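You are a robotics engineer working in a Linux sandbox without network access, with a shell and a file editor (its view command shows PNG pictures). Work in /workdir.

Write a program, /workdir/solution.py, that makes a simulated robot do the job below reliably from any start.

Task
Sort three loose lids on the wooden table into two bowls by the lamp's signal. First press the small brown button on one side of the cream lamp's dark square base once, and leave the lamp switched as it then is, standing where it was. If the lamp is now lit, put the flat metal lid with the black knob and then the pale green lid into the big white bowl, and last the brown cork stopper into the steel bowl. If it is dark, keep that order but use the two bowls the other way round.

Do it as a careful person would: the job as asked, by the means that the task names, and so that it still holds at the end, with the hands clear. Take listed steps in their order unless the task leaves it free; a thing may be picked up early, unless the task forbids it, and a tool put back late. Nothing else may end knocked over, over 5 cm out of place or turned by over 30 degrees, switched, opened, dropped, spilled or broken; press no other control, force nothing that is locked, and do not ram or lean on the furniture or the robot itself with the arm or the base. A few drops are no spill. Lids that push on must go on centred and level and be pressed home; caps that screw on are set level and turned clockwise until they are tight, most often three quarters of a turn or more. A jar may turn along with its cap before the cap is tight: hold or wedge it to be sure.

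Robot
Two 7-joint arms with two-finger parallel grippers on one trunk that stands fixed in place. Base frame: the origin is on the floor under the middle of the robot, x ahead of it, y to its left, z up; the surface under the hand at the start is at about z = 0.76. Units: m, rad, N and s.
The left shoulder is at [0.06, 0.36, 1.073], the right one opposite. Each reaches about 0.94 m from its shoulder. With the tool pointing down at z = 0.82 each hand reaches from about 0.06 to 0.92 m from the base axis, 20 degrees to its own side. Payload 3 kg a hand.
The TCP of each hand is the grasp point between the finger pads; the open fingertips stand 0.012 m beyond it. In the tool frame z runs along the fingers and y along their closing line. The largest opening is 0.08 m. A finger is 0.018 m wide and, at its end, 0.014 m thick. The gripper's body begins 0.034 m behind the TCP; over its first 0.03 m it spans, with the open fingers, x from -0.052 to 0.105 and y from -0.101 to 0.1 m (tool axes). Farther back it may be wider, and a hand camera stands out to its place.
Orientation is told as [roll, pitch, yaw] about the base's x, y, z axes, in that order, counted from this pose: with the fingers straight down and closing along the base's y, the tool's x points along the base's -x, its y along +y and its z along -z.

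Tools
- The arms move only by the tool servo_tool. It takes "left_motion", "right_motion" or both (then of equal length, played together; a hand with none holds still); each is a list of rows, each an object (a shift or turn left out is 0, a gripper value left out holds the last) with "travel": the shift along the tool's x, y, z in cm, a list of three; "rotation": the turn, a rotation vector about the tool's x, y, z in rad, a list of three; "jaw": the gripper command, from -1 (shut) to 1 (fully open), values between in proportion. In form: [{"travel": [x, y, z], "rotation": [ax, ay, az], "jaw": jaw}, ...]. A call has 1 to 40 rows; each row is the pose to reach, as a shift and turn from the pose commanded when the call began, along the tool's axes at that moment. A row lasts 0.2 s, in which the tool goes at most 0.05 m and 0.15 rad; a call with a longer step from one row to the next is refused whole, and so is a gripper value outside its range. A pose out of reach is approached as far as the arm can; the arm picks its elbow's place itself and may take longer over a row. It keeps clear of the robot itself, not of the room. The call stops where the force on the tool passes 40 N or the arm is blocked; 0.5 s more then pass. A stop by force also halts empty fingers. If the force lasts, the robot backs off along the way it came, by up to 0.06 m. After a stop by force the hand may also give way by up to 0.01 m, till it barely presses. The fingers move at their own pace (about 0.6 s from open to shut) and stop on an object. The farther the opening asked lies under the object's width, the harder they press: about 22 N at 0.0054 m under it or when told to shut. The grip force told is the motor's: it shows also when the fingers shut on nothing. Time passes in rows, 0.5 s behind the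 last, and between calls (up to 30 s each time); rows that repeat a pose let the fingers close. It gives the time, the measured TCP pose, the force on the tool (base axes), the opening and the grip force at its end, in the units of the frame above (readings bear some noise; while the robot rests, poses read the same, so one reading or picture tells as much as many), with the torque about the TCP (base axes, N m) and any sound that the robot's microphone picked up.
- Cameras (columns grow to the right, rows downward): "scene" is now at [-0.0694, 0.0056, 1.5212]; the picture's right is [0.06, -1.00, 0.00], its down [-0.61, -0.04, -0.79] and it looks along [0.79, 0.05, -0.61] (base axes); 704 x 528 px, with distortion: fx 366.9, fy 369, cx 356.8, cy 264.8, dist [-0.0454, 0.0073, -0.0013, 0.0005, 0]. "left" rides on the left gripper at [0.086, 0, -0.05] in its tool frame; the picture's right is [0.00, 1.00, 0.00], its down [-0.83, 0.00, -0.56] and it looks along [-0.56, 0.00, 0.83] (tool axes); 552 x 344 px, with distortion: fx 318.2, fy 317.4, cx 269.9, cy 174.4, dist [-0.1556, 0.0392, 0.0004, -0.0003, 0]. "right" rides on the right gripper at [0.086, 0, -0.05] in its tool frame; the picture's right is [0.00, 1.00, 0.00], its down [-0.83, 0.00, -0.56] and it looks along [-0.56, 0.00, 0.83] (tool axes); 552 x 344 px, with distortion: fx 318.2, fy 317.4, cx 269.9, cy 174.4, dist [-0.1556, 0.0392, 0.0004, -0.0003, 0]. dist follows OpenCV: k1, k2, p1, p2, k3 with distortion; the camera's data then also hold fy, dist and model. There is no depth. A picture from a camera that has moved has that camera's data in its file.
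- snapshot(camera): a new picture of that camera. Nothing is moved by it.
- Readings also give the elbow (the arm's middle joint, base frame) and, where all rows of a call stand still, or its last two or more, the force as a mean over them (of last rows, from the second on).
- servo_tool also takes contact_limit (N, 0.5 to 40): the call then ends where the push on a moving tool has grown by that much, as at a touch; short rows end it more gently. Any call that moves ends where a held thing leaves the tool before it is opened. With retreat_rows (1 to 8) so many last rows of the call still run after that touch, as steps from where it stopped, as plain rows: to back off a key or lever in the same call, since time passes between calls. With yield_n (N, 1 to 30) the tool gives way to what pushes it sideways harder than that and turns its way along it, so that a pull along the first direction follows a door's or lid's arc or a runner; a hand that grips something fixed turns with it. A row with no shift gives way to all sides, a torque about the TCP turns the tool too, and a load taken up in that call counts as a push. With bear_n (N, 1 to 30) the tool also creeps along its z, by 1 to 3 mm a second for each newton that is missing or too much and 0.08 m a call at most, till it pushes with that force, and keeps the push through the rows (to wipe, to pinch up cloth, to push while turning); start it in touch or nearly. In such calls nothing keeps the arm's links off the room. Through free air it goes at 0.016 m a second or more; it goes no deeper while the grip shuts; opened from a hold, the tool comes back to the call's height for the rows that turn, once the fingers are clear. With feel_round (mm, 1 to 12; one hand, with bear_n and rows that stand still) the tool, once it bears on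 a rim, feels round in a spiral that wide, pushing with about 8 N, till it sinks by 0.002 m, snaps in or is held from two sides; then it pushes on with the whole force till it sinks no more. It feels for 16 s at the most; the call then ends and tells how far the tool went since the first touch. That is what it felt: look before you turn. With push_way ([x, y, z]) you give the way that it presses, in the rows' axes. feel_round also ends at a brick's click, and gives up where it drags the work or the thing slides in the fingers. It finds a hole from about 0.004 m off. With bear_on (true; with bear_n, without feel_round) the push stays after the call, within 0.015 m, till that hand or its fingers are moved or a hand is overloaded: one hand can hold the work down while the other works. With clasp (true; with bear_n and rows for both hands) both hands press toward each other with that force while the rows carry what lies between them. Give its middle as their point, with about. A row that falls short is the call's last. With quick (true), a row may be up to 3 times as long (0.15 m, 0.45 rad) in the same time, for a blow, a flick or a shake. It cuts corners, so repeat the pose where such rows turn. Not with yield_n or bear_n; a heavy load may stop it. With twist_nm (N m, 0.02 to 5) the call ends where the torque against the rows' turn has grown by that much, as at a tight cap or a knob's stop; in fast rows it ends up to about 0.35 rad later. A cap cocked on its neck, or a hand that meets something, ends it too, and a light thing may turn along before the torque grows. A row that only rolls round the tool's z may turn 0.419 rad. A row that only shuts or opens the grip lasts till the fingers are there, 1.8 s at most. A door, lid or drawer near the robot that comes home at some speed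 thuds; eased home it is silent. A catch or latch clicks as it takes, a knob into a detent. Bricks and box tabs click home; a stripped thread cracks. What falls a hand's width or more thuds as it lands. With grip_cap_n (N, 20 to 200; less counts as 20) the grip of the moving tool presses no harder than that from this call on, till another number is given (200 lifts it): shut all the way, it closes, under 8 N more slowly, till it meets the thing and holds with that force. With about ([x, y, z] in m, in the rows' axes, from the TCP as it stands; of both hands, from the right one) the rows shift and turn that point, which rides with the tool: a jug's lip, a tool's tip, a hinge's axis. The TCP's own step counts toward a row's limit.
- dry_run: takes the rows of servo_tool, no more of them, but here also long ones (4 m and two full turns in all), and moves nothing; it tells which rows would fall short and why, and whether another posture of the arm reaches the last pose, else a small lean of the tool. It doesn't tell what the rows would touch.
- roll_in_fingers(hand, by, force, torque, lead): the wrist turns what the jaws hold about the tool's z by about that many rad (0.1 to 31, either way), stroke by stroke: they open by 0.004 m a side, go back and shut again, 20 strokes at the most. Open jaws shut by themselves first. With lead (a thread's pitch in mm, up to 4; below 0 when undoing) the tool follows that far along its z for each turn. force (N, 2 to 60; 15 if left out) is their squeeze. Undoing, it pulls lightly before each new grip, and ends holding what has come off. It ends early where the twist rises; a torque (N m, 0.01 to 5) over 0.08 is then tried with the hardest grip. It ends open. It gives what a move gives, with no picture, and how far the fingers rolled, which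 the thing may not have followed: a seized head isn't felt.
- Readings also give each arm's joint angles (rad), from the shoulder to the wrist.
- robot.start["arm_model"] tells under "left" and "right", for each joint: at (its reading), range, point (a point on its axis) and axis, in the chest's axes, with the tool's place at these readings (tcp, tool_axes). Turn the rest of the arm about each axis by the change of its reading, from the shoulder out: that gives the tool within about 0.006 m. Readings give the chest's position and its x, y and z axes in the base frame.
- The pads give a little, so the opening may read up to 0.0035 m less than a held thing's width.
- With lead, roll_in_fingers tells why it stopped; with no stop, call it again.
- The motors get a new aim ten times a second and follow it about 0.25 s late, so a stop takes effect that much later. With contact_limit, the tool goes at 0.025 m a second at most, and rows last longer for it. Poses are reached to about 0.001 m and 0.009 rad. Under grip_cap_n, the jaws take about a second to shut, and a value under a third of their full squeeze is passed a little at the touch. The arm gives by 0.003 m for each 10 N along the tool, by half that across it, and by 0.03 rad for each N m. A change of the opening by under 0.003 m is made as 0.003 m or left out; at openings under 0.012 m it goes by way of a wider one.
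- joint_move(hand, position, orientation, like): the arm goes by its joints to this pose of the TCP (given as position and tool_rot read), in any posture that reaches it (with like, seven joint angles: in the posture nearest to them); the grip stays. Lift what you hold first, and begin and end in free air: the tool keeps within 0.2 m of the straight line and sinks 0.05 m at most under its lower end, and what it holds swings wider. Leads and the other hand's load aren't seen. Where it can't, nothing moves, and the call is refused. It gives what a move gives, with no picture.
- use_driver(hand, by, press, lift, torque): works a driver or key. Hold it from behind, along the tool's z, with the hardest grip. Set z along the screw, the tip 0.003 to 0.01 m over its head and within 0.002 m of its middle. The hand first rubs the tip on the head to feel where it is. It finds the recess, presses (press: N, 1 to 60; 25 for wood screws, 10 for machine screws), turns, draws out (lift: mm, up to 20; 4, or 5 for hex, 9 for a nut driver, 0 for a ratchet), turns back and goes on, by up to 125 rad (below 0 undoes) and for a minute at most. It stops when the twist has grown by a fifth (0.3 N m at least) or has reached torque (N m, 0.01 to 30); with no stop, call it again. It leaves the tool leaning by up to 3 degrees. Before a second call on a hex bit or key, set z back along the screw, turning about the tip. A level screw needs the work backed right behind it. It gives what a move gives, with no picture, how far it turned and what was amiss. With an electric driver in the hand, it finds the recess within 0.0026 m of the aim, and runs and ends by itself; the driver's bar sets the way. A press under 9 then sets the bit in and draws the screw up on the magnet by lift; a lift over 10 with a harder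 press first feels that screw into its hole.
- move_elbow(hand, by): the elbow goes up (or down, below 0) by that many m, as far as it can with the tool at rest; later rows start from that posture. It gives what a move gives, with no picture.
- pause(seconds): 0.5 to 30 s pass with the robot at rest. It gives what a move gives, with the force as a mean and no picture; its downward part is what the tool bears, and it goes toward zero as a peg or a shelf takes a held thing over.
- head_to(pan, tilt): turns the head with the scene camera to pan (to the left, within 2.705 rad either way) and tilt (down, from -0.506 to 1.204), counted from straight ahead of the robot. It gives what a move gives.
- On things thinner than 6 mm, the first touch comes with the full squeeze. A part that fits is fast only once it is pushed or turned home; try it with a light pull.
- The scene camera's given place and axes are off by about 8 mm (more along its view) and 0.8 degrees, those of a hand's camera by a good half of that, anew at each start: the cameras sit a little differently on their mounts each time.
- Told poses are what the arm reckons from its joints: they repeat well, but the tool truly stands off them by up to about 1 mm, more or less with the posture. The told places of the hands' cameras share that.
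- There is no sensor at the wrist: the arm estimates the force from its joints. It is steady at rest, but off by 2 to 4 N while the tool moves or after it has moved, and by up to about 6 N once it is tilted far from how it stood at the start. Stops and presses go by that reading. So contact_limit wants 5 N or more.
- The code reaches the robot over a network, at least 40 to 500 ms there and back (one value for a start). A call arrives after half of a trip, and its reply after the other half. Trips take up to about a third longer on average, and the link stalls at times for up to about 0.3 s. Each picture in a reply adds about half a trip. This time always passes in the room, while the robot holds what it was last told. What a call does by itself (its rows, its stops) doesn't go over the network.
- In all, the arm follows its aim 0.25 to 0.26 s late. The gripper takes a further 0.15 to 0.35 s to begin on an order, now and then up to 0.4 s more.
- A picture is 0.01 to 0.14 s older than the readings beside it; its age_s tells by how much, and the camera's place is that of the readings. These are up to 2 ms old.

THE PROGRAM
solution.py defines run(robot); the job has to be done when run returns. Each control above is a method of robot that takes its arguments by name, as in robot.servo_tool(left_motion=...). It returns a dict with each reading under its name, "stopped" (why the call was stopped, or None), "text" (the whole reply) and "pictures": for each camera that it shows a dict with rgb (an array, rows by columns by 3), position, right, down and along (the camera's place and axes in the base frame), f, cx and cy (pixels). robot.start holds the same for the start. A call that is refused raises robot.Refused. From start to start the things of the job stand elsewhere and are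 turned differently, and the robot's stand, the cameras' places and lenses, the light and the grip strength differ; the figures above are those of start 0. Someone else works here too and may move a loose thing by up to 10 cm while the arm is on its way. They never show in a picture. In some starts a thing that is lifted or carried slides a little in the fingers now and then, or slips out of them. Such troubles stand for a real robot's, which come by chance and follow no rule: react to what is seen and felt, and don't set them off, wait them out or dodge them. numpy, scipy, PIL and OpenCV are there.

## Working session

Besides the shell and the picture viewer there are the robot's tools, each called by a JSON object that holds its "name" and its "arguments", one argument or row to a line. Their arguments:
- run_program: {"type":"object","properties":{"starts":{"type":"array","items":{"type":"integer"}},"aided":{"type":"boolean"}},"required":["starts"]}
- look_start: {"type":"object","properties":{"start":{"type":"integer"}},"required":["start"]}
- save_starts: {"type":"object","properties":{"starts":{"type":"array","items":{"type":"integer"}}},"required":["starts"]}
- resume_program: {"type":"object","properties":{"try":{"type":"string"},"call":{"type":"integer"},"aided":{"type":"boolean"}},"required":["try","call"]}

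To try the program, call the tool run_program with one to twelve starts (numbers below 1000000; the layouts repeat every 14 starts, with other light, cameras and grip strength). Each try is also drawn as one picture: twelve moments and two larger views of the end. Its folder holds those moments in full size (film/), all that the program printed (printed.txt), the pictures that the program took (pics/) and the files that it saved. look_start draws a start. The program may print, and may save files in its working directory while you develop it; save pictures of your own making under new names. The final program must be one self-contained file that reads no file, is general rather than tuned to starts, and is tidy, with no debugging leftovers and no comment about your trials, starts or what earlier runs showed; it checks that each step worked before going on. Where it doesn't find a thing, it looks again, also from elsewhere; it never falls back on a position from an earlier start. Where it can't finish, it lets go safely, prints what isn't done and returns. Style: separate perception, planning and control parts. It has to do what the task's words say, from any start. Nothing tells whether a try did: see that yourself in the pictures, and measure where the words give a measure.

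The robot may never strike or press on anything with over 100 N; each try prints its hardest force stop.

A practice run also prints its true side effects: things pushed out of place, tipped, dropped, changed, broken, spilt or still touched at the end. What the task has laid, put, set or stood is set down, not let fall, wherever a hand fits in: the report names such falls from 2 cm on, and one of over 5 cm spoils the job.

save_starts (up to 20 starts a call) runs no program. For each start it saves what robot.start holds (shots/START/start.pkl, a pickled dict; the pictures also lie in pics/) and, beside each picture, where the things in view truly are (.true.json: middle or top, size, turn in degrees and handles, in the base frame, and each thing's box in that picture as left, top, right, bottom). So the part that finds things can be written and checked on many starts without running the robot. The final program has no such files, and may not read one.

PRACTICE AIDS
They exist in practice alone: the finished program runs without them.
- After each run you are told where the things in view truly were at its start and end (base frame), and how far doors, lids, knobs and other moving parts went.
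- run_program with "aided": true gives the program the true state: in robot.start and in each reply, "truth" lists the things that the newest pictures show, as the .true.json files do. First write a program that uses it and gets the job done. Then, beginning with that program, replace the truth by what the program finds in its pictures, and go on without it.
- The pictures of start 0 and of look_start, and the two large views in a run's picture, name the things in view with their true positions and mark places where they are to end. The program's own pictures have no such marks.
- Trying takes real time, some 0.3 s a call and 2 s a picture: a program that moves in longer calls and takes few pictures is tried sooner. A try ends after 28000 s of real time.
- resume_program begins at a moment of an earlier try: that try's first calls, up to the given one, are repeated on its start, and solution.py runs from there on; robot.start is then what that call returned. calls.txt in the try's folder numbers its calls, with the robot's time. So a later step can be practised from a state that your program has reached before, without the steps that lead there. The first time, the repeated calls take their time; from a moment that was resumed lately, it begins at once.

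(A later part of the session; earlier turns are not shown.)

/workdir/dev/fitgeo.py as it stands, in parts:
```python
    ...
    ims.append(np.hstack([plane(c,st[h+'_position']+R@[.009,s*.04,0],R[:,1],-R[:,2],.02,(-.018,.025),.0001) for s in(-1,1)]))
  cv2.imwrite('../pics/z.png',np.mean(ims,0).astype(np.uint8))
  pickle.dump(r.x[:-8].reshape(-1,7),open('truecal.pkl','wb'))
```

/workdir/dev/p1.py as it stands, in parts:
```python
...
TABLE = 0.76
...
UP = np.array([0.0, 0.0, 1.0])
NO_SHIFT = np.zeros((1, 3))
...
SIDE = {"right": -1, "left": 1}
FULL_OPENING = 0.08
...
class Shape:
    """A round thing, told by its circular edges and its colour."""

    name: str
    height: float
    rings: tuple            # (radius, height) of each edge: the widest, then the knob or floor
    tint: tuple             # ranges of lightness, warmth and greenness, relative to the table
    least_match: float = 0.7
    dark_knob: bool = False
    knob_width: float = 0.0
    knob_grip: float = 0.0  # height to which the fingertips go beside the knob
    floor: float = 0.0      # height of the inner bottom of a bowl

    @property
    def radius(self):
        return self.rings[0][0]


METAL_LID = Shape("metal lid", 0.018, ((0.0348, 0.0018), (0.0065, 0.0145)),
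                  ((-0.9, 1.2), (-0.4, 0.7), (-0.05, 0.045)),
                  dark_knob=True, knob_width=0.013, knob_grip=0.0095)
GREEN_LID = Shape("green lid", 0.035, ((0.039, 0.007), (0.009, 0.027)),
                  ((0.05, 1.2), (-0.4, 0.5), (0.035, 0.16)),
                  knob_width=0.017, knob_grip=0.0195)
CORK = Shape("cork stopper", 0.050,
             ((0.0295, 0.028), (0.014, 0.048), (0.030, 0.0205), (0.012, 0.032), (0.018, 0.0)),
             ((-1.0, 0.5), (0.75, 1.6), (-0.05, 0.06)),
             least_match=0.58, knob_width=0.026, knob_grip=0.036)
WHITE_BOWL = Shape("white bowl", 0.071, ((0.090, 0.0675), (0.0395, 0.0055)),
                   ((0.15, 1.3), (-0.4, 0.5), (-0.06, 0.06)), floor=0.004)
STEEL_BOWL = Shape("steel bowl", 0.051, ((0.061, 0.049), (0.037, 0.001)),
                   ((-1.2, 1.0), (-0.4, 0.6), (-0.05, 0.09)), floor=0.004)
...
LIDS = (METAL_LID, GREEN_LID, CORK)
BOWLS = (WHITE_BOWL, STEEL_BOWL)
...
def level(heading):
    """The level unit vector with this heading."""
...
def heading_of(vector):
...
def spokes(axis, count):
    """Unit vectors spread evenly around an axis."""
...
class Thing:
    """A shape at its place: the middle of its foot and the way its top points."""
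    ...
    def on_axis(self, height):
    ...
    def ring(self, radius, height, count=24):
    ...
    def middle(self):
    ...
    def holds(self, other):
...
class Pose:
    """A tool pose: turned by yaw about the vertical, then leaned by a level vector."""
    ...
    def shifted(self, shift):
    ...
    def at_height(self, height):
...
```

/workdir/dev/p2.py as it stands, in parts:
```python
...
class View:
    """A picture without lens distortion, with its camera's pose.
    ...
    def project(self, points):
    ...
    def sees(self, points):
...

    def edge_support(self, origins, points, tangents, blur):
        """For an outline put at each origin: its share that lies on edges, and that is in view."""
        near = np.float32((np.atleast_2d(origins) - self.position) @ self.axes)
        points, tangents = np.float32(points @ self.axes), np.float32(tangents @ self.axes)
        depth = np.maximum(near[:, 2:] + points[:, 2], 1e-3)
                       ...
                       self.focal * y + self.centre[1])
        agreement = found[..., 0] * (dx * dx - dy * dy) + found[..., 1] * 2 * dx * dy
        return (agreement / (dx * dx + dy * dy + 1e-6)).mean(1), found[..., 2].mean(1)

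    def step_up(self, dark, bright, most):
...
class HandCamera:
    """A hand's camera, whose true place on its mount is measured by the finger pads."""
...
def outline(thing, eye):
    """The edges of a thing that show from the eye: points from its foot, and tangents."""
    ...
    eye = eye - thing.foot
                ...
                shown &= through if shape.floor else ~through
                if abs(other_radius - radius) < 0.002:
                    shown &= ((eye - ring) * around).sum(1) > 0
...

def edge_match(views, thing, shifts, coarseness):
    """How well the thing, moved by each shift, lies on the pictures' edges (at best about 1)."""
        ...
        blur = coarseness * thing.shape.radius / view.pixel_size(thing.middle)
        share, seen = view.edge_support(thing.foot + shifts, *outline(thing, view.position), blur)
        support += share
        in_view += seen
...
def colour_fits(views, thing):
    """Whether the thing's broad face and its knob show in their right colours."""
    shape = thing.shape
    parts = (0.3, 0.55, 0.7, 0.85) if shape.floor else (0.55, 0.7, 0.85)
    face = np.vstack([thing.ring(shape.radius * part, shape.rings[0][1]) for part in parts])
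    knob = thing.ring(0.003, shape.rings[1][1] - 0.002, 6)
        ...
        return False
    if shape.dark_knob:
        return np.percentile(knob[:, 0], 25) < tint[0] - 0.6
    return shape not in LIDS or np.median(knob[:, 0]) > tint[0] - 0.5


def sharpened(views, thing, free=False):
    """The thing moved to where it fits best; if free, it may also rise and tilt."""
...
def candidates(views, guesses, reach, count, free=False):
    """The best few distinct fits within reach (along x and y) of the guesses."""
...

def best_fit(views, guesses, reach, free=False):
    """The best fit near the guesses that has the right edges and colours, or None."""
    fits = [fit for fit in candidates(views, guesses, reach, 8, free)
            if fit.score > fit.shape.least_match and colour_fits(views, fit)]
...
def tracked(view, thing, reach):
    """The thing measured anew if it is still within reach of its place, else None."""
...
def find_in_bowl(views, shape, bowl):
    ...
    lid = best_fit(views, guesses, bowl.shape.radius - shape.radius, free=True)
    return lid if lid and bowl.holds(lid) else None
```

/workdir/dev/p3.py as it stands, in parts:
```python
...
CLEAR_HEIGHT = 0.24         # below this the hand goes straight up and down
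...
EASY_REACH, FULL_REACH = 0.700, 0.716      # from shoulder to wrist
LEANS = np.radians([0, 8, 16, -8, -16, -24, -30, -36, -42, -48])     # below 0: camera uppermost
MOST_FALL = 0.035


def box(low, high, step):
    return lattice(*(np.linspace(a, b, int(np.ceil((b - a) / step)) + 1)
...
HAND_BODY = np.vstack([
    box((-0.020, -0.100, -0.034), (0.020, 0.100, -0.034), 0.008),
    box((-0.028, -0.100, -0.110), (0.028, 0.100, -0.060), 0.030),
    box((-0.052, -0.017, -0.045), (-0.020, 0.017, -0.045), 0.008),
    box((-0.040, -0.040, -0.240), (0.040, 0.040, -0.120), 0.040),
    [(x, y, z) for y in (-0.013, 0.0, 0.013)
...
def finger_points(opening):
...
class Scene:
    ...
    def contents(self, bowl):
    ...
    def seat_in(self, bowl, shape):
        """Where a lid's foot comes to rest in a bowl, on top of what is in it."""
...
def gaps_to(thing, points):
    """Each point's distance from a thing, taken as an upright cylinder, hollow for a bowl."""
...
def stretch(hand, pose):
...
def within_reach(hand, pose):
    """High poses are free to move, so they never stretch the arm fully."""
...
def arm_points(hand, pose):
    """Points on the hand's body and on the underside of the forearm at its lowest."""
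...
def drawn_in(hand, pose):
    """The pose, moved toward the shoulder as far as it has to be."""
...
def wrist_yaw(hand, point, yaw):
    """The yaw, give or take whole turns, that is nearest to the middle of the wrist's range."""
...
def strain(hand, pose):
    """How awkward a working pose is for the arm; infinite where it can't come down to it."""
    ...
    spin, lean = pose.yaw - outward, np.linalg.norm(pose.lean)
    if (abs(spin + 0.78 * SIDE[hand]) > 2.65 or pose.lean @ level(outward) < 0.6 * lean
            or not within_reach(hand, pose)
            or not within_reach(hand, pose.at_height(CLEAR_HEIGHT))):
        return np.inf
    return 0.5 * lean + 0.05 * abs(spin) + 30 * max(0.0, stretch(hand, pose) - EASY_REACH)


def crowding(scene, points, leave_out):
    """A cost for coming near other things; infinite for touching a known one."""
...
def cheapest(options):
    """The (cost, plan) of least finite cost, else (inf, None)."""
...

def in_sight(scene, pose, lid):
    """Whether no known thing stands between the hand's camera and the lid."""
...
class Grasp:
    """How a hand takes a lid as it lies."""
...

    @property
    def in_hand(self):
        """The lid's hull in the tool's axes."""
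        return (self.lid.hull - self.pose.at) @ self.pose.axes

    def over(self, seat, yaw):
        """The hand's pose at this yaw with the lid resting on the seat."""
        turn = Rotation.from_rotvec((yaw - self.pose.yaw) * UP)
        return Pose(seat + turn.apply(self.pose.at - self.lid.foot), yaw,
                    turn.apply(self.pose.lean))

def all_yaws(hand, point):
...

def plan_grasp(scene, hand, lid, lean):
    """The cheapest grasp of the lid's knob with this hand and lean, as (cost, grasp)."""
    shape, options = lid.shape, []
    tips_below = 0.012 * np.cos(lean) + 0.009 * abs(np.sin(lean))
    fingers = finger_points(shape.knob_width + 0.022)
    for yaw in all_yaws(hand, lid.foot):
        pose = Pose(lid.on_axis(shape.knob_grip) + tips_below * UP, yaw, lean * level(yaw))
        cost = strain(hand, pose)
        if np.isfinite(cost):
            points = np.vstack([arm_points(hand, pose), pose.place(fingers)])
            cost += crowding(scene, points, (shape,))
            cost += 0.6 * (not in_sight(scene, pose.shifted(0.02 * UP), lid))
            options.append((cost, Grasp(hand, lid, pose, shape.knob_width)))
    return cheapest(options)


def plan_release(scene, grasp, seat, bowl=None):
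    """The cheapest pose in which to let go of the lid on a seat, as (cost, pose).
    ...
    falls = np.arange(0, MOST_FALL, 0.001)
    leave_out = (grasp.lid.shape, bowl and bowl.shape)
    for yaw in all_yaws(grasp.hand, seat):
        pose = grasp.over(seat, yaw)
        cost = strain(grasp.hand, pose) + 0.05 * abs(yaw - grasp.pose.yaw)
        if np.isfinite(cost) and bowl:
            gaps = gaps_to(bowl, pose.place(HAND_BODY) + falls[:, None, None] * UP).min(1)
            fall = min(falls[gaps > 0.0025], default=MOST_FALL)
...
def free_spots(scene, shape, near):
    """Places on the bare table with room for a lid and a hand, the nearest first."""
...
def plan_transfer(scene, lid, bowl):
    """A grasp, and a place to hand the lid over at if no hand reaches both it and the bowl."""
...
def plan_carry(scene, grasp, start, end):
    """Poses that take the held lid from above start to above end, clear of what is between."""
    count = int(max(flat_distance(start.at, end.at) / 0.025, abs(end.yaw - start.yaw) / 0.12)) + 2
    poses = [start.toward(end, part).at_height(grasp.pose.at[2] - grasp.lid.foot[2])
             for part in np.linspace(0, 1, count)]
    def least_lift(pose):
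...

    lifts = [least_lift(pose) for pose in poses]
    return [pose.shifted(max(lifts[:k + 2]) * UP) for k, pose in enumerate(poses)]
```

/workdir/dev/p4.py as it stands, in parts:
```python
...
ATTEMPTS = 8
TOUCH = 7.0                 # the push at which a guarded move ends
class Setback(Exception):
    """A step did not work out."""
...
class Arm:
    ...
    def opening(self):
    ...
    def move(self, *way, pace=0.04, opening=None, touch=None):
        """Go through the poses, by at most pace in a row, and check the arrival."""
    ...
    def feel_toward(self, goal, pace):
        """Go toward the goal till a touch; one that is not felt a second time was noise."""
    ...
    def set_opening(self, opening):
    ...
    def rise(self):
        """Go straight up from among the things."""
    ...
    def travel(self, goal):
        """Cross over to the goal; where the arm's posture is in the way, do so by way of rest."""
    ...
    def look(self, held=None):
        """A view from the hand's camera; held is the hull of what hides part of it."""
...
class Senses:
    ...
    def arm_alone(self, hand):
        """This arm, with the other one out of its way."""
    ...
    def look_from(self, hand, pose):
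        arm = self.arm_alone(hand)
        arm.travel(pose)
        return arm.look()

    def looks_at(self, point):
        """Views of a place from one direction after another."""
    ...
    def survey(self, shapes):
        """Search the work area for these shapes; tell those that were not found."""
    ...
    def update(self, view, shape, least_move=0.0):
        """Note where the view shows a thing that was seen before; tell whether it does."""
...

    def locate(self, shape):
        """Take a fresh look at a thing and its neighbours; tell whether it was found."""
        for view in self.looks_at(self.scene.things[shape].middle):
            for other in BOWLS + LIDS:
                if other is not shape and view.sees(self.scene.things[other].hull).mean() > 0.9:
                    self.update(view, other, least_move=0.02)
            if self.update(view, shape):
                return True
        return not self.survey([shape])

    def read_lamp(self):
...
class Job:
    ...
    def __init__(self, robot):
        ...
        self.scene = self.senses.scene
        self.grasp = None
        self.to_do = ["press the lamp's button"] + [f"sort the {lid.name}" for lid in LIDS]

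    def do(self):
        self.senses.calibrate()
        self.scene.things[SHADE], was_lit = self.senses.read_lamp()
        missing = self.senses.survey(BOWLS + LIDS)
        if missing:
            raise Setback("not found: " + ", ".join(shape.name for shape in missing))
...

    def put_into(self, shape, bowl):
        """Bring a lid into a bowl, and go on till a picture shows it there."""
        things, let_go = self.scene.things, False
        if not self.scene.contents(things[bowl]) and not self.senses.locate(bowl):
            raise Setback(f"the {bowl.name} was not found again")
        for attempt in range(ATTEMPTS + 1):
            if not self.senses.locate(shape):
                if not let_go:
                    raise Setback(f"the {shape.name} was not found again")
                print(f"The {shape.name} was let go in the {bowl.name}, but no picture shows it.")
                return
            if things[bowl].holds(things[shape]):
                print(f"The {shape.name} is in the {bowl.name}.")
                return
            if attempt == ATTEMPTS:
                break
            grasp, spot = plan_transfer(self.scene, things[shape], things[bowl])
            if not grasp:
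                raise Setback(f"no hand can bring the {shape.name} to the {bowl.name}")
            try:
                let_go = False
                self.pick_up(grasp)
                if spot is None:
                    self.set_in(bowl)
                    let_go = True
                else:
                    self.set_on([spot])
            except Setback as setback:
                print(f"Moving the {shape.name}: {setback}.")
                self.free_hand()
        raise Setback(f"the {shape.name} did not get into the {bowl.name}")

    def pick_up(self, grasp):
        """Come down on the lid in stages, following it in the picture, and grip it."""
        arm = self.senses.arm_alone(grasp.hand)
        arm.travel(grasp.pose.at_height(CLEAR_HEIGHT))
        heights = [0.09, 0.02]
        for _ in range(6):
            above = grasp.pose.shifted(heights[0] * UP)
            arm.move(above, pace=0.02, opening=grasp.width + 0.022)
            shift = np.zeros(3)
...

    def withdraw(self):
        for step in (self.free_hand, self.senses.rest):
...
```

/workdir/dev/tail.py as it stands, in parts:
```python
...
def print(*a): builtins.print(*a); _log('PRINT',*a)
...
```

View /workdir/pics/z.png

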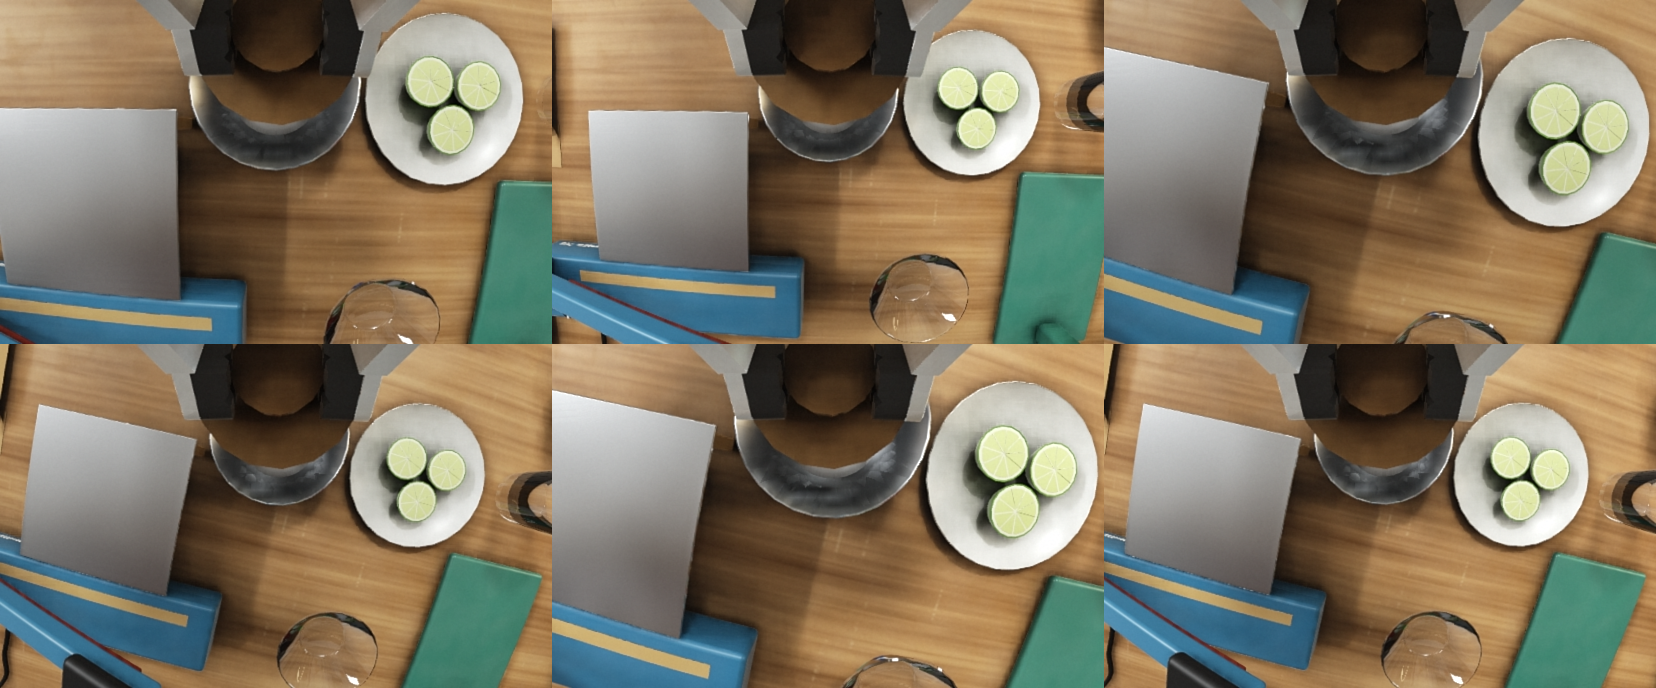

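```bash
cd /workdir/dev; mkdir -p v1; cp p*.py v1/; python3 - <<'E'
def edit(f,*pairs):
    s=open(f).read()
    for a,b in pairs:
        assert s.count(a)==1,(f,a,s.count(a))
        s=s.replace(a,b)
    open(f,'w').write(s)
edit('p1.py',
("""    knob_grip: float = 0.0  # height to which the fingertips go beside the knob
""","""    knob_grip: float = 0.0  # height to which the fingertips go beside the knob
    foot_width: float = 0.0
"""),
("knob_width=0.013, knob_grip=0.0095)","knob_width=0.013, knob_grip=0.0095, foot_width=0.0696)"),
("knob_width=0.017, knob_grip=0.0195)","knob_width=0.017, knob_grip=0.0195, foot_width=0.062)"),
("knob_width=0.026, knob_grip=0.036)","knob_width=0.026, knob_grip=0.036, foot_width=0.037)"),
("""    @property
    def hull(self):
        return np.vstack([self.ring(*ring) for ring in self.shape.rings])
""","""    @property
    def hull(self):
        ends = ((self.shape.foot_width / 2, 0.0), (self.shape.knob_width / 2, self.shape.height))
        return np.vstack([self.ring(*ring) for ring in self.shape.rings + ends])

    @property
    def bottom(self):
        \"\"\"The point under the middle at the height on which the thing rests.\"\"\"
        return np.append(self.middle[:2], self.hull[:, 2].min())
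"""))
edit('p2.py',
("""    if shape.dark_knob:
        return np.percentile(knob[:, 0], 25) < tint[0] - 0.6
    return shape not in LIDS or np.median(knob[:, 0]) > tint[0] - 0.5
""","""    if shape not in LIDS or thing.axis[2] < 0.2:
        return True
    if shape.dark_knob:
        return np.percentile(knob[:, 0], 25) < tint[0] - 0.6
    return np.median(knob[:, 0]) > tint[0] - 0.5
"""),
("""    return lid if lid and bowl.holds(lid) else None
""","""    return lid if lid and bowl.holds(lid) else None


def find_fallen(views, shape, around):
    \"\"\"A lid that lies near a place, any way up, or None. It takes two views to tell.\"\"\"
    axes = [np.cos(tilt) * UP + np.sin(tilt) * side
            for tilt in (0.5, 1.0, 1.4, 2.25, 2.6) for side in spokes(UP, 16)]
    guesses = [Thing(shape, np.append(around[:2], TABLE) - Thing(shape, 0 * UP, axis).bottom, axis)
               for axis in (UP, -UP, *axes)]
    lid = best_fit(views, guesses, 0.18, free=True)
    if lid and lid.bottom[2] < TABLE + 0.008:
        if abs(lid.axis[2]) > 0.97:
            lid = replace(lid, axis=np.sign(lid.axis[2]) * UP)
        lid = sharpened(views, replace(lid, foot=lid.foot + (TABLE - lid.bottom[2]) * UP))
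    return lid
"""))
edit('p3.py',
("""    shape = thing.shape
    hull = np.vstack([thing.hull, thing.on_axis(shape.height)])
""","""    shape, hull = thing.shape, thing.hull
"""),
('''    @property
    def in_hand(self):''','''    def opening(self, play):
        return min(self.width + play, FULL_OPENING)

    @property
    def in_hand(self):'''),
("turn.apply(self.pose.at - self.lid.foot), yaw,","turn.apply(self.pose.at - self.lid.bottom), yaw,"),
('''def plan_grasp(scene, hand, lid, lean):
    """The cheapest grasp of the lid's knob with this hand and lean, as (cost, grasp)."""
    shape, options = lid.shape, []
    tips_below = 0.012 * np.cos(lean) + 0.009 * abs(np.sin(lean))
    fingers = finger_points(shape.knob_width + 0.022)
    for yaw in all_yaws(hand, lid.foot):
        pose = Pose(lid.on_axis(shape.knob_grip) + tips_below * UP, yaw, lean * level(yaw))
        cost = strain(hand, pose)
        if np.isfinite(cost):
            points = np.vstack([arm_points(hand, pose), pose.place(fingers)])
            cost += crowding(scene, points, (shape,))
            cost += 0.6 * (not in_sight(scene, pose.shifted(0.02 * UP), lid))
            options.append((cost, Grasp(hand, lid, pose, shape.knob_width)))
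    return cheapest(options)
''','''def handle(lid):
    """Where the fingertips go, and the width there: at the knob, or at a toppled lid's upper end."""
    shape = lid.shape
    if lid.axis[2] > UPRIGHT:
        return lid.on_axis(shape.knob_grip), shape.knob_width
    if lid.axis[2] > 0:
        return lid.on_axis(shape.height - 0.003) - 0.006 * UP, shape.knob_width
    return lid.on_axis(0.003) - 0.005 * UP, shape.foot_width


def plan_grasp(scene, hand, lid, lean):
    """The cheapest grasp of the lid with this hand and lean, as (cost, grasp)."""
    tips, width = handle(lid)
    at = tips + (0.012 * np.cos(lean) + 0.009 * abs(np.sin(lean))) * UP
    yaws = all_yaws(hand, at)
    if abs(lid.axis[2]) <= UPRIGHT:
        yaws = wrist_yaw(hand, at, heading_of(lid.axis) + np.array([0, np.pi]))
    options = []
    for yaw in yaws:
        grasp = Grasp(hand, lid, Pose(at, yaw, lean * level(yaw)), width)
        cost = strain(hand, grasp.pose)
        if np.isfinite(cost):
            fingers = grasp.pose.place(finger_points(grasp.opening(PLAY_BEFORE)))
            cost += crowding(scene, np.vstack([arm_points(hand, grasp.pose), fingers]), (lid.shape,))
            cost += 0.6 * (not in_sight(scene, grasp.pose.shifted(0.02 * UP), lid))
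            options.append((cost, grasp))
    return cheapest(options)
'''),
("""MOST_FALL = 0.035
""","""MOST_FALL = 0.035
PLAY_BEFORE, PLAY_AFTER = 0.022, 0.014     # how much wider than a grip the fingers open
UPRIGHT = 0.95              # cosine of the tilt up to which a lid counts as standing
"""),
("""    leave_out = (grasp.lid.shape, bowl and bowl.shape)
""","""    leave_out = (grasp.lid.shape, bowl and bowl.shape)
    whole_hand = np.vstack([HAND_BODY, finger_points(grasp.opening(PLAY_AFTER))])
"""),
("gaps_to(bowl, pose.place(HAND_BODY) + falls","gaps_to(bowl, pose.place(whole_hand) + falls"),
(".at_height(grasp.pose.at[2] - grasp.lid.foot[2])",".at_height(grasp.pose.at[2] - grasp.lid.bottom[2])"),
("""    lifts = [least_lift(pose) for pose in poses]
""","""    lifts = [max(least_lift(pose), start.at[2] - pose.at[2]) for pose in poses]
"""),
("""    if (abs(spin + 0.78 * SIDE[hand]) > 2.65 or pose.lean @ level(outward) < 0.6 * lean
            or not within_reach(hand, pose)
            or not within_reach(hand, pose.at_height(CLEAR_HEIGHT))):
        return np.inf
    return 0.5 * lean + 0.05 * abs(spin) + 30 * max(0.0, stretch(hand, pose) - EASY_REACH)
""","""    askew = lean - pose.lean @ level(outward)
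    if (abs(spin + 0.78 * SIDE[hand]) > 2.65 or askew > 0.3 or not within_reach(hand, pose)
            or not within_reach(hand, pose.at_height(CLEAR_HEIGHT))):
        return np.inf
    return (0.5 * (lean + askew) + 0.05 * abs(spin)
            + 30 * max(0.0, stretch(hand, pose) - EASY_REACH))
"""),
('''def in_sight(scene, pose, lid):''','''def short_of(release):
    """A pose from which the held lid does not hide the bowl that lies under the release pose."""
    camera_side = -level(release.yaw)
    return release.shifted(-0.12 * max(0.0, release.lean @ camera_side) * camera_side)


def in_sight(scene, pose, lid):'''))
s=open('p4.py').read()
a=s.index("    def put_into(self"); b=s.index("    def withdraw(self")
s=s[:a]+'''    def put_into(self, shape, bowl):
        """Bring a lid into a bowl, and go on till a picture shows it there."""
        things = self.scene.things
        if not self.scene.contents(things[bowl]) and not self.senses.locate(bowl):
            raise Setback(f"the {bowl.name} was not found again")
        was_set_in = False
        for attempt in range(ATTEMPTS + 1):
            if not self.senses.locate(shape, may_have_toppled=shape in self.upset):
                if not was_set_in:
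                    raise Setback(f"the {shape.name} was not found again")
                print(f"The {shape.name} was set into the {bowl.name}, but no picture shows it.")
                return
            if things[bowl].holds(things[shape]):
                print(f"The {shape.name} is in the {bowl.name}.")
                return
            if attempt < ATTEMPTS:
                was_set_in = self.transfer(shape, bowl)
        raise Setback(f"the {shape.name} did not get into the {bowl.name}")

    def transfer(self, shape, bowl):
        """Move a lid once, to its bowl or on the way there; tell whether it was set in."""
        grasp, spot = plan_transfer(self.scene, self.scene.things[shape], self.scene.things[bowl])
        if not grasp:
            raise Setback(f"no hand can bring the {shape.name} to the {bowl.name}")
        try:
            self.pick_up(grasp)
            if spot is None:
                self.set_in(bowl)
                return True
            self.set_on([spot])
        except Setback as setback:
            print(f"Moving the {shape.name}: {setback}.")
            self.free_hand()
        return False

    def pick_up(self, grasp):
        """Come down on the lid in stages, following it in the picture, and grip it."""
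        arm = self.senses.arm_alone(grasp.hand)
        arm.travel(grasp.pose.at_height(CLEAR_HEIGHT))
        for height in (0.09, 0.02, 0.02, 0.02, 0.02):
            above = grasp.pose.shifted(height * UP)
            arm.move(above, pace=0.02, opening=grasp.opening(PLAY_BEFORE))
            shift = np.zeros(3)
            if in_sight(self.scene, above, grasp.lid):
                lid = tracked(arm.look(), grasp.lid, 0.015)
                if not lid:
                    raise Setback("it is no longer where it was")
                shift = lid.foot - grasp.lid.foot
                grasp = replace(grasp, lid=lid, pose=grasp.pose.shifted(shift))
            if height < 0.05 and np.linalg.norm(shift) < 0.003:
                break
        self.grasp = grasp
        arm.move(grasp.pose.shifted(0.016 * UP), pace=0.004, touch=TOUCH)
        arm.feel_toward(grasp.pose, 0.004)
        if arm.pose.at[2] > grasp.pose.at[2] + 0.004:
            raise Setback("something is in the way of the fingers")
        arm.set_opening(0.0)
        if abs(arm.opening - grasp.width) > 0.005:
            width = arm.opening
            arm.set_opening(grasp.opening(PLAY_BEFORE))
            raise Setback(f"the fingers shut to {width:.3f} m instead of {grasp.width:.3f} m")

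    def check_grip(self):
        if not self.busy_arm.holds(self.grasp):
            raise Setback("it left the fingers")

    def carry(self, end):
        """Lift the held lid and bring it above the pose."""
        arm = self.busy_arm
        way = plan_carry(self.scene, self.grasp, arm.pose, end)
        arm.move(*(drawn_in(arm.hand, pose) for pose in way), pace=0.027)
        self.check_grip()

    def release_in(self, bowl):
        seat = self.scene.seat_in(self.scene.things[bowl], self.grasp.lid.shape)
        release = plan_release(self.scene, self.grasp, seat, self.scene.things[bowl])[1]
        if not release:
            raise Setback(f"the hand does not get into the {bowl.name}")
        return release

    def set_in(self, bowl):
        """Carry the held lid to the bowl, measure the bowl's place anew, and set the lid in."""
        arm, held = self.busy_arm, self.grasp.in_hand
        self.carry(short_of(self.release_in(bowl)))
        if not self.senses.update(arm.look(held), bowl):
            arm.rise()
            if not self.senses.update(arm.look(held), bowl):
                self.free_hand()
                self.senses.locate(bowl)
                raise Setback(f"the {bowl.name} did not show where it was")
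        self.set_down(self.release_in(bowl))

    def set_on(self, spots):
        """Set the held lid on the first of these places that the hand can get to."""
        for spot in spots:
            release = plan_release(self.scene, self.grasp, spot)[1]
            if release:
                self.set_down(release)
                return
        raise Setback("there is no free place to set it down")

    def set_down(self, release):
        """Go down from above till the lid rests or the hand can go no deeper, and let go."""
        arm = self.busy_arm
        self.carry(release)
        if arm.feel_toward(release.shifted(0.012 * UP), 0.005):
            self.check_grip()
            with contextlib.suppress(Stopped):
                arm.move(release, pace=0.0015, touch=TOUCH)
        self.check_grip()
        if arm.pose.at[2] > release.at[2] + 0.025:
            raise Setback("something is in the way of setting it down")
        self.let_go()

    def let_go(self):
        arm, grasp, self.grasp = self.busy_arm, self.grasp, None
        shape = grasp.lid.shape
        self.scene.things[shape] = Thing(shape, np.append(arm.pose.at[:2], TABLE))
        arm.set_opening(max(arm.opening, grasp.opening(PLAY_AFTER)))
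        arm.move(drawn_in(arm.hand, arm.pose.shifted(0.03 * UP)), pace=0.01)
        arm.rise()

    def free_hand(self):
        """After a setback, set a lid that is still held on the table, and leave it."""
        if self.grasp and self.busy_arm.holds(self.grasp):
            try:
                self.set_on(free_spots(self.scene, self.grasp.lid.shape, self.grasp.lid.foot))
            except Setback as setback:
                print(f"Putting the lid back: {setback}.")
        if self.grasp:
            self.upset.add(self.grasp.lid.shape)
            if self.busy_arm.holds(self.grasp):
                self.busy_arm.feel_toward(self.busy_arm.pose.at_height(0.02), 0.004)
            self.let_go()

'''+s[b:]
open('p4.py','w').write(s)
edit('p4.py',
("""        self.grasp = None
        self.to_do = ["press the lamp's button"] + [f"sort the {lid.name}" for lid in LIDS]
""","""        self.grasp = None
        self.upset = set()      # lids that were touched or lost in a move that went wrong
        self.to_do = ["press the lamp's button"] + [f"sort the {lid.name}" for lid in LIDS]

    @property
    def busy_arm(self):
        return self.senses.arms[self.grasp.hand]
"""),
("""        arm = self.arm_alone(hand)
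        arm.travel(pose)
        return arm.look()
""","""        arm = self.arm_alone(hand)
        with contextlib.suppress(OutOfReach):
            arm.travel(pose)
        return arm.look()
"""),
('''    def locate(self, shape):
        """Take a fresh look at a thing and its neighbours; tell whether it was found."""
        for view in self.looks_at(self.scene.things[shape].middle):
            for other in BOWLS + LIDS:
                if other is not shape and view.sees(self.scene.things[other].hull).mean() > 0.9:
                    self.update(view, other, least_move=0.02)
            if self.update(view, shape):
                return True
        return not self.survey([shape])
''','''    def locate(self, shape, may_have_toppled=False):
        """Take a fresh look at a thing and its neighbours; tell whether it was found."""
        place, views = self.scene.things[shape].middle, []
        for view in self.looks_at(place):
            views.append(view)
            for other in BOWLS + LIDS:
                if other is not shape and view.sees(self.scene.things[other].hull).mean() > 0.9:
                    self.update(view, other, least_move=0.02)
            if not may_have_toppled and self.update(view, shape):
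                return True
        fallen = shape in LIDS and find_fallen(views, shape, place)
        if fallen:
            self.scene.things[shape] = fallen
            return True
        return any(self.update(view, shape) for view in views) or not self.survey([shape])
'''))
E
cat > util2.py <<'E'
import pickle,sys,time,glob
exec(''.join(open('/workdir/dev/'+f).read() for f in ('p1.py','p2.py','p2b.py','p3.py')))
NAME={'phin lid':METAL_LID,'teapot lid':GREEN_LID,'flask cork':CORK,'noodle bowl':WHITE_BOWL,'steel weighing bowl':STEEL_BOWL}
np.set_printoptions(precision=4,suppress=True,linewidth=200)
def load(r):
    R=pickle.load(open(f'/workdir/runs/{r}/rec.pkl','rb')); C={}
    for h,d in R['cams'].items(): C[h]=HandCamera.__new__(HandCamera); vars(C[h]).update(d)
    for s in R['shots']: s['view']=(lambda s=s:View(s['pic']) if s['cam']=='scene' else C[s['cam']].view(s['pic'],s['read'][s['cam']+'_gripper_width']))
    return R['shots']
def show(x): return x and f'{x.shape.name} c {x.on_axis(x.shape.height/2)} bot {x.bottom[2]:.3f} tilt {np.degrees(np.arccos(np.clip(x.axis[2],-1,1))):.0f} head {np.degrees(heading_of(x.axis)):.0f} score {x.score:.2f}'
def draw(v,things,cols=((0,255,0),(0,0,255),(255,0,0),(255,255,0))):
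    L,W,G=cv2.split(v.image); g=L+G/2; im=np.uint8(np.clip(np.exp(cv2.merge([g-G-W/2,g,g-G+W/2]))-8,0,255)*(0.5+0.5*v.clear[...,None]))
    for t,c in zip(things,itertools.cycle(cols)):
        if t is None: continue
        for u in np.transpose(v.project(t.foot+outline(t,v.position)[0])): cv2.circle(im,tuple(np.int32(np.clip(u,-1e4,1e4)*8)),6,c,-1,cv2.LINE_AA,3)
    return im[::-1,::-1].copy()
E
cat > t9.py <<'E'
from util2 import *
import util2
oc=util2.candidates
def c2(views,*a,**k):
    r=oc(views,*a,**k)
    for f in sorted(r,key=lambda f:-f.score)[:4]: print('      ',show(f),colour_fits(views,f))
    return r
util2.candidates=c2
for s,n in ((0,'phin lid'),(8,'phin lid'),(2,'teapot lid'),(3,'flask cork'),(11,'flask cork')):
    S=load(f'015_start{s}'); L=[x for x in S if 'looks_at' in x['tag']][-2:]
    o=L[-1]['all'][n]; t=time.time(); print(s,o['centre'],o['tilt'])
    f=find_fallen([x['view']() for x in L],NAME[n],np.array(o['centre'])+[.03,.04,0]); print('  =>',show(f),'%.0fs'%(time.time()-t))
E
python3 t9.py
```

```text
0 [0.692, -0.018, 0.769] 180
       metal lid c [ 0.6888 -0.0192  0.7647] bot 0.756 tilt 178 head -103 score 1.22 True
       metal lid c [ 0.689  -0.0188  0.7792] bot 0.769 tilt 2 head 68 score 0.94 False
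       metal lid c [ 0.6895 -0.0204  0.7726] bot 0.753 tilt 136 head -59 score 0.91 True
       metal lid c [ 0.8568 -0.0322  0.7754] bot 0.754 tilt 131 head 144 score 0.86 True
  => metal lid c [ 0.6883 -0.0173  0.769 ] bot 0.760 tilt 180 head -180 score 1.16 3s
8 [0.617, -0.067, 0.769] 180
       metal lid c [ 0.6172 -0.068   0.7681] bot 0.759 tilt 178 head -114 score 1.28 True
       metal lid c [ 0.4807 -0.0321  0.7819] bot 0.758 tilt 125 head 90 score 1.05 True
       metal lid c [ 0.6173 -0.0678  0.7823] bot 0.772 tilt 2 head 85 score 0.99 False
       metal lid c [ 0.483  -0.0411  0.7944] bot 0.761 tilt 55 head -90 score 0.96 False
  => metal lid c [ 0.6172 -0.0675  0.769 ] bot 0.760 tilt 180 head -180 score 1.27 3s
2 [0.704, -0.008, 0.801] 73
       green lid c [0.6882 0.0888 0.7766] bot 0.758 tilt 175 head -130 score 0.85 False
       green lid c [0.6949 0.0961 0.7769] bot 0.758 tilt 3 head 173 score 0.83 False
       green lid c [ 0.6004 -0.1018  0.8006] bot 0.760 tilt 79 head -180 score 0.81 False
       green lid c [0.8942 0.1965 0.773 ] bot 0.748 tilt 127 head -93 score 0.80 False
  => None 2s
3 [0.81, -0.43, 0.788] 58
       cork stopper c [ 0.8763 -0.4597  0.7907] bot 0.762 tilt 60 head -1 score 0.74 True
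       cork stopper c [ 0.8773 -0.4744  0.7892] bot 0.761 tilt 60 head -1 score 0.73 True
       cork stopper c [ 0.7295 -0.5715  0.7956] bot 0.765 tilt 82 head -3 score 0.72 True
       cork stopper c [ 0.7522 -0.5731  0.7835] bot 0.753 tilt 78 head -2 score 0.71 True
  => cork stopper c [ 0.8777 -0.4604  0.7884] bot 0.760 tilt 60 head -1 score 0.74 7s
11 [0.82, -0.426, 0.788] 58
       cork stopper c [ 0.7703 -0.242   0.7893] bot 0.759 tilt 78 head -0 score 0.82 True
       cork stopper c [ 1.0276 -0.5659  0.7876] bot 0.761 tilt 131 head -174 score 0.80 False
       cork stopper c [ 0.7698 -0.2622  0.7916] bot 0.761 tilt 78 head -0 score 0.78 True
       cork stopper c [ 0.9967 -0.2131  0.7869] bot 0.761 tilt 130 head 178 score 0.71 True
  => cork stopper c [ 0.7701 -0.2425  0.7903] bot 0.760 tilt 78 head -0 score 0.82 7s
```

```bash
cd /workdir/dev; cat > t10.py <<'E'
from util2 import *
rows=[]
for s,n in ((2,'teapot lid'),(3,'flask cork'),(11,'flask cork')):
    S=load(f'015_start{s}'); L=[x for x in S if 'looks_at' in x['tag']][-2:]; sh=NAME[n]
    o=L[-1]['all'][n]; V=[x['view']() for x in L]; t=np.radians(o['tilt'])
    G=[Thing(sh,o['centre']-sh.height/2*a,a) for a in np.cos(t)*UP+np.sin(t)*spokes(UP,36)]
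    f=max(candidates(V,G,0.006,4,True),key=lambda f:f.score); print(show(f),o['centre'],colour_fits(V,f),edge_match(V,f,NO_SHIFT,0.05))
    r=[]
    for v in V:
        im=draw(v,[])[::-1,::-1]; u,w=np.int32(v.project(f.middle)); im=cv2.resize(im[w-50:w+50,u-50:u+50],None,fx=4,fy=4,interpolation=cv2.INTER_CUBIC)
        for p in np.transpose(v.project(f.foot+outline(f,v.position)[0])): cv2.circle(im,tuple(np.int32((p-[u-50,w-50]+.5)*4)),1,(0,255,0),-1)
        r.append(im[::-1,::-1])
    rows.append(np.vstack(r))
cv2.imwrite('../pics/z.png',np.hstack(rows))
E
python3 t10.py
```

```text
green lid c [ 0.706  -0.0105  0.8028] bot 0.762 tilt 72 head -75 score 0.90 [0.704, -0.008, 0.801] True [0.876]
cork stopper c [ 0.8111 -0.4328  0.7896] bot 0.761 tilt 58 head -78 score 0.49 [0.81, -0.43, 0.788] True [0.478]
cork stopper c [ 0.8208 -0.426   0.7882] bot 0.760 tilt 61 head -89 score 0.59 [0.82, -0.426, 0.788] True [0.5643]
```

View /workdir/pics/z.png

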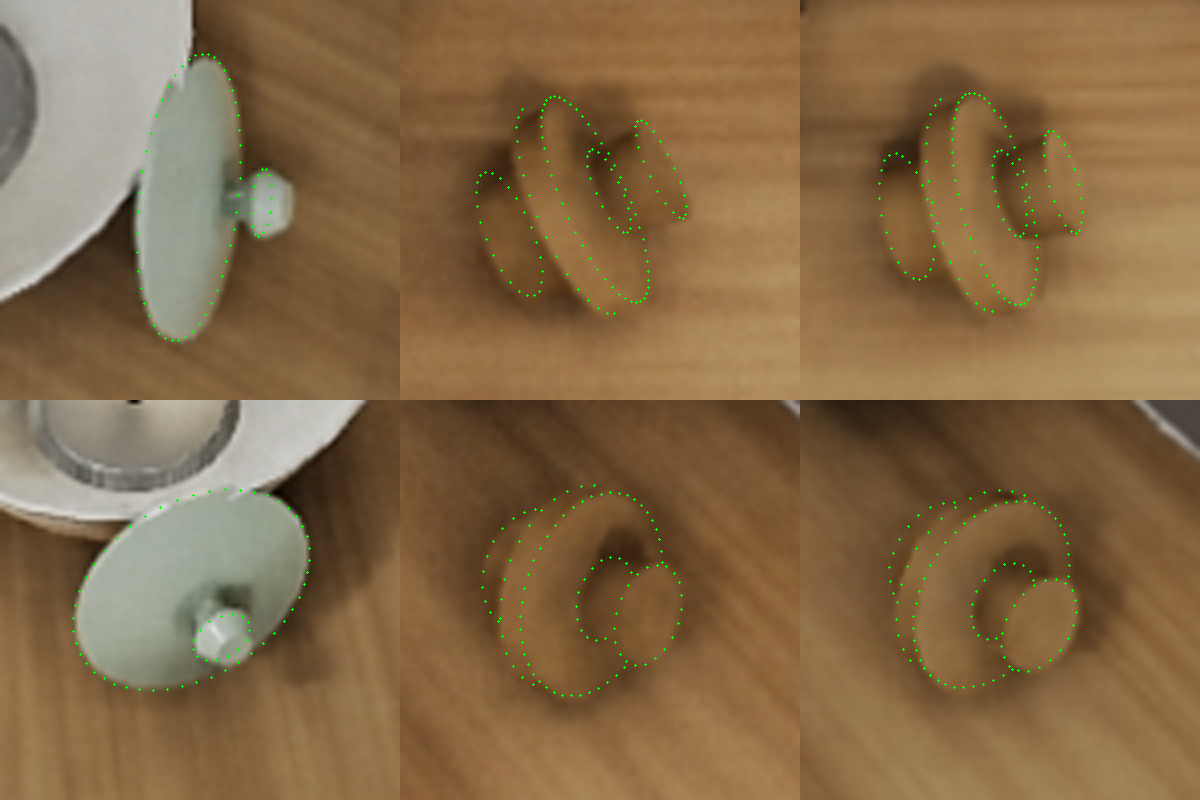

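```bash
cd /workdir/dev; cat > ed.py <<'E'
def edit(f,*pairs):
    s=open(f).read()
    for a,b in pairs:
        assert s.count(a)==1,(f,a,s.count(a))
        s=s.replace(a,b)
    open(f,'w').write(s)
E
python3 - <<'E'
from ed import edit
edit('p1.py',
("""             ((0.0295, 0.028), (0.014, 0.048), (0.030, 0.0205), (0.012, 0.032), (0.018, 0.0)),
""","""             ((0.0295, 0.028), (0.014, 0.048), (0.030, 0.0205), (0.012, 0.032),
              (0.019, 0.020), (0.018, 0.0)),
"""))
edit('p2.py',
("abs(other_radius - radius) < 0.002:","abs(other_radius - radius) < 0.003:"),
('''    def edge_support(self, origins, points, tangents, blur):
        """For an outline put at each origin: its share that lies on edges, and that is in view."""
''','''    def edge_support(self, origins, points, tangents, blur, curved=False):
        """For an outline put at each origin: its share that lies on edges, and that is in view.

        A curved outline gains nothing from edges that all run one way, like the wood's grain.
        """
'''),
("""        agreement = found[..., 0] * (dx * dx - dy * dy) + found[..., 1] * 2 * dx * dy
        return (agreement / (dx * dx + dy * dy + 1e-6)).mean(1), found[..., 2].mean(1)
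""","""        in_view = found[..., 2].mean(1)
        wanted = np.array([dx * dx - dy * dy, 2 * dx * dy]) * (found[..., 2]
                                                               / (dx * dx + dy * dy + 1e-6))
        found = np.moveaxis(found[..., :2], -1, 0)
        support = (wanted * found).mean(2).sum(0)
        if curved:
            main_way = wanted.mean(2) / np.maximum(in_view, 0.01)
            support -= (main_way * found.mean(2)).sum(0)
            support /= np.maximum(1 - (main_way ** 2).sum(0), 0.7)
        return support, in_view
"""),
("""        share, seen = view.edge_support(thing.foot + shifts, *outline(thing, view.position), blur)
""","""        share, seen = view.edge_support(thing.foot + shifts, *outline(thing, view.position), blur,
                                        curved=True)
"""),
("def best_fit(views, guesses, reach, free=False):","def best_fit(views, guesses, reach, count=8, free=False):"),
("candidates(views, guesses, reach, 8, free)","candidates(views, guesses, reach, count, free)"),
("best_fit(views, guesses, 0.18, free=True)","best_fit(views, guesses, 0.18, count=40, free=True)"),
)
E
python3 t9.py; time python3 t7.py
```

```text
0 [0.692, -0.018, 0.769] 180
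       metal lid c [ 0.6887 -0.0191  0.765 ] bot 0.756 tilt 178 head -112 score 1.22 True
       metal lid c [ 0.6888 -0.0192  0.7649] bot 0.756 tilt 178 head -102 score 1.22 True
       metal lid c [ 0.6888 -0.0193  0.7647] bot 0.756 tilt 178 head -96 score 1.22 True
       metal lid c [ 0.6887 -0.0191  0.7651] bot 0.756 tilt 178 head -106 score 1.22 True
  => metal lid c [ 0.6882 -0.0172  0.769 ] bot 0.760 tilt 180 head -180 score 1.17 10s
8 [0.617, -0.067, 0.769] 180
       metal lid c [ 0.6172 -0.0684  0.7676] bot 0.758 tilt 178 head -112 score 1.28 True
       metal lid c [ 0.6172 -0.0684  0.7676] bot 0.758 tilt 178 head -117 score 1.28 True
       metal lid c [ 0.6172 -0.068   0.7681] bot 0.759 tilt 178 head -124 score 1.28 True
       metal lid c [ 0.6183 -0.0748  0.7588] bot 0.742 tilt 140 head -81 score 1.03 True
  => metal lid c [ 0.6172 -0.0674  0.769 ] bot 0.760 tilt 180 head -180 score 1.27 9s
2 [0.704, -0.008, 0.801] 73
       green lid c [ 0.7059 -0.011   0.8034] bot 0.763 tilt 73 head -75 score 0.96 True
       green lid c [0.6882 0.0889 0.7764] bot 0.758 tilt 175 head -145 score 0.86 False
       green lid c [0.6949 0.0967 0.7763] bot 0.757 tilt 3 head 174 score 0.84 False
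       green lid c [ 0.8749 -0.0914  0.7762] bot 0.757 tilt 145 head -103 score 0.71 False
  => green lid c [ 0.7065 -0.0099  0.8004] bot 0.760 tilt 73 head -75 score 0.92 7s
3 [0.81, -0.43, 0.788] 58
       cork stopper c [ 0.8085 -0.434   0.7904] bot 0.761 tilt 57 head -73 score 0.55 True
       cork stopper c [ 0.8121 -0.4389  0.7953] bot 0.765 tilt 25 head -111 score 0.49 True
       cork stopper c [ 0.8506 -0.3051  0.79  ] bot 0.762 tilt 145 head 71 score 0.47 False
       cork stopper c [ 0.8683 -0.3158  0.786 ] bot 0.759 tilt 135 head 20 score 0.47 False
  => None 21s
11 [0.82, -0.426, 0.788] 58
       cork stopper c [ 0.8203 -0.4261  0.7888] bot 0.760 tilt 62 head -88 score 0.65 True
       cork stopper c [ 0.8209 -0.4326  0.7906] bot 0.760 tilt 28 head -110 score 0.54 True
       cork stopper c [ 0.8565 -0.3109  0.7907] bot 0.763 tilt 149 head -2 score 0.51 False
       cork stopper c [ 0.8207 -0.432   0.7891] bot 0.761 tilt 160 head 87 score 0.51 True
  => cork stopper c [ 0.8203 -0.4261  0.7885] bot 0.760 tilt 62 head -88 score 0.65 20s
[-5.16 -3.78 -1.3  -1.68 -2.   -1.3  -1.08 -1.5 ]
[-3.15 -1.18  0.2  -0.94 -0.36  0.2  -0.16 -0.75]
[-0.21  0.78  1.    0.23  2.    1.    0.73  0.5 ]
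phin lid 34 5
    T 0.82 True 008_start6 over [ 0.69 -0.12]
    T 0.92 True 008_start5 high phin lid [ 0.6  -0.02]
    T 1.09 True 008_start7 over [ 0.65 -0.08]
    T 1.1 True 008_start10 over [ 0.58 -0.02]
    F 0.58 True 008_start5 high teapot lid [ 0.96 -0.35]
    F 0.45 True 008_start6 park [ 0.72 -0.35]
    F 0.4 True 008_start7 high phin lid [ 0.48 -0.1 ]
teapot lid 40 88
    T 0.46 True 008_start4 check teapot lid [0.61 0.04]
    T 1.0 True 007_start0 check phin lid [ 0.77 -0.16]
    T 1.01 True 008_start9 high phin lid [ 0.68 -0.24]
    T 1.04 True 007_start1 high phin lid [ 0.73 -0.05]
    F 0.61 True 008_start10 high phin lid [ 0.88 -0.07]
    F 0.59 True 008_start8 high phin lid [ 0.85 -0.12]
    F 0.57 True 008_start10 park [ 0.84 -0.08]
flask cork 35 101
    T 0.69 True 007_start1 high phin lid [ 0.67 -0.38]
    T 0.71 True 008_start4 over [ 0.75 -0.48]
    T 0.72 True 008_start7 over [ 0.74 -0.33]
    T 0.72 True 008_start11 over [ 0.75 -0.5 ]
    F 0.64 True 008_start5 high teapot lid [ 0.81 -0.45]
    F 0.56 True 008_start6 high teapot lid [ 0.72 -0.56]
    F 0.48 True 008_start12 over [0.97 0.07]
noodle bowl 55 173
    T 0.99 True 008_start7 over [0.72 0.07]
    T 1.03 True 008_start6 over [0.72 0.02]
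    T 1.04 True 008_start7 over [0.72 0.07]
    T 1.05 True 008_start5 over [0.72 0.02]
    F 0.55 True 008_start4 over [ 0.62 -0.01]
    F 0.52 True 008_start10 check phin lid [0.72 0.34]
    F 0.52 True 008_start9 check phin lid [0.71 0.24]
steel weighing bowl 55 519
    T 1.13 False 007_start0 check flask cork [ 0.92 -0.25]
    T 1.14 False 007_start1 check flask cork [ 0.92 -0.15]
    T 1.12 False 008_start13 check flask cork [ 0.92 -0.3 ]
    T 0.56 True 008_start2 high phin lid [ 0.87 -0.25]
    F 0.95 True 008_start12 check teapot lid [0.94 0.29]
    F 0.83 True 007_start1 high phin lid [0.86 0.  ]
    F 0.83 True 007_start0 check teapot lid [1.   0.34]
rechargeable night lamp 0 0
real	3m7.948s
user	5m24.773s
sys	0m3.065s
```

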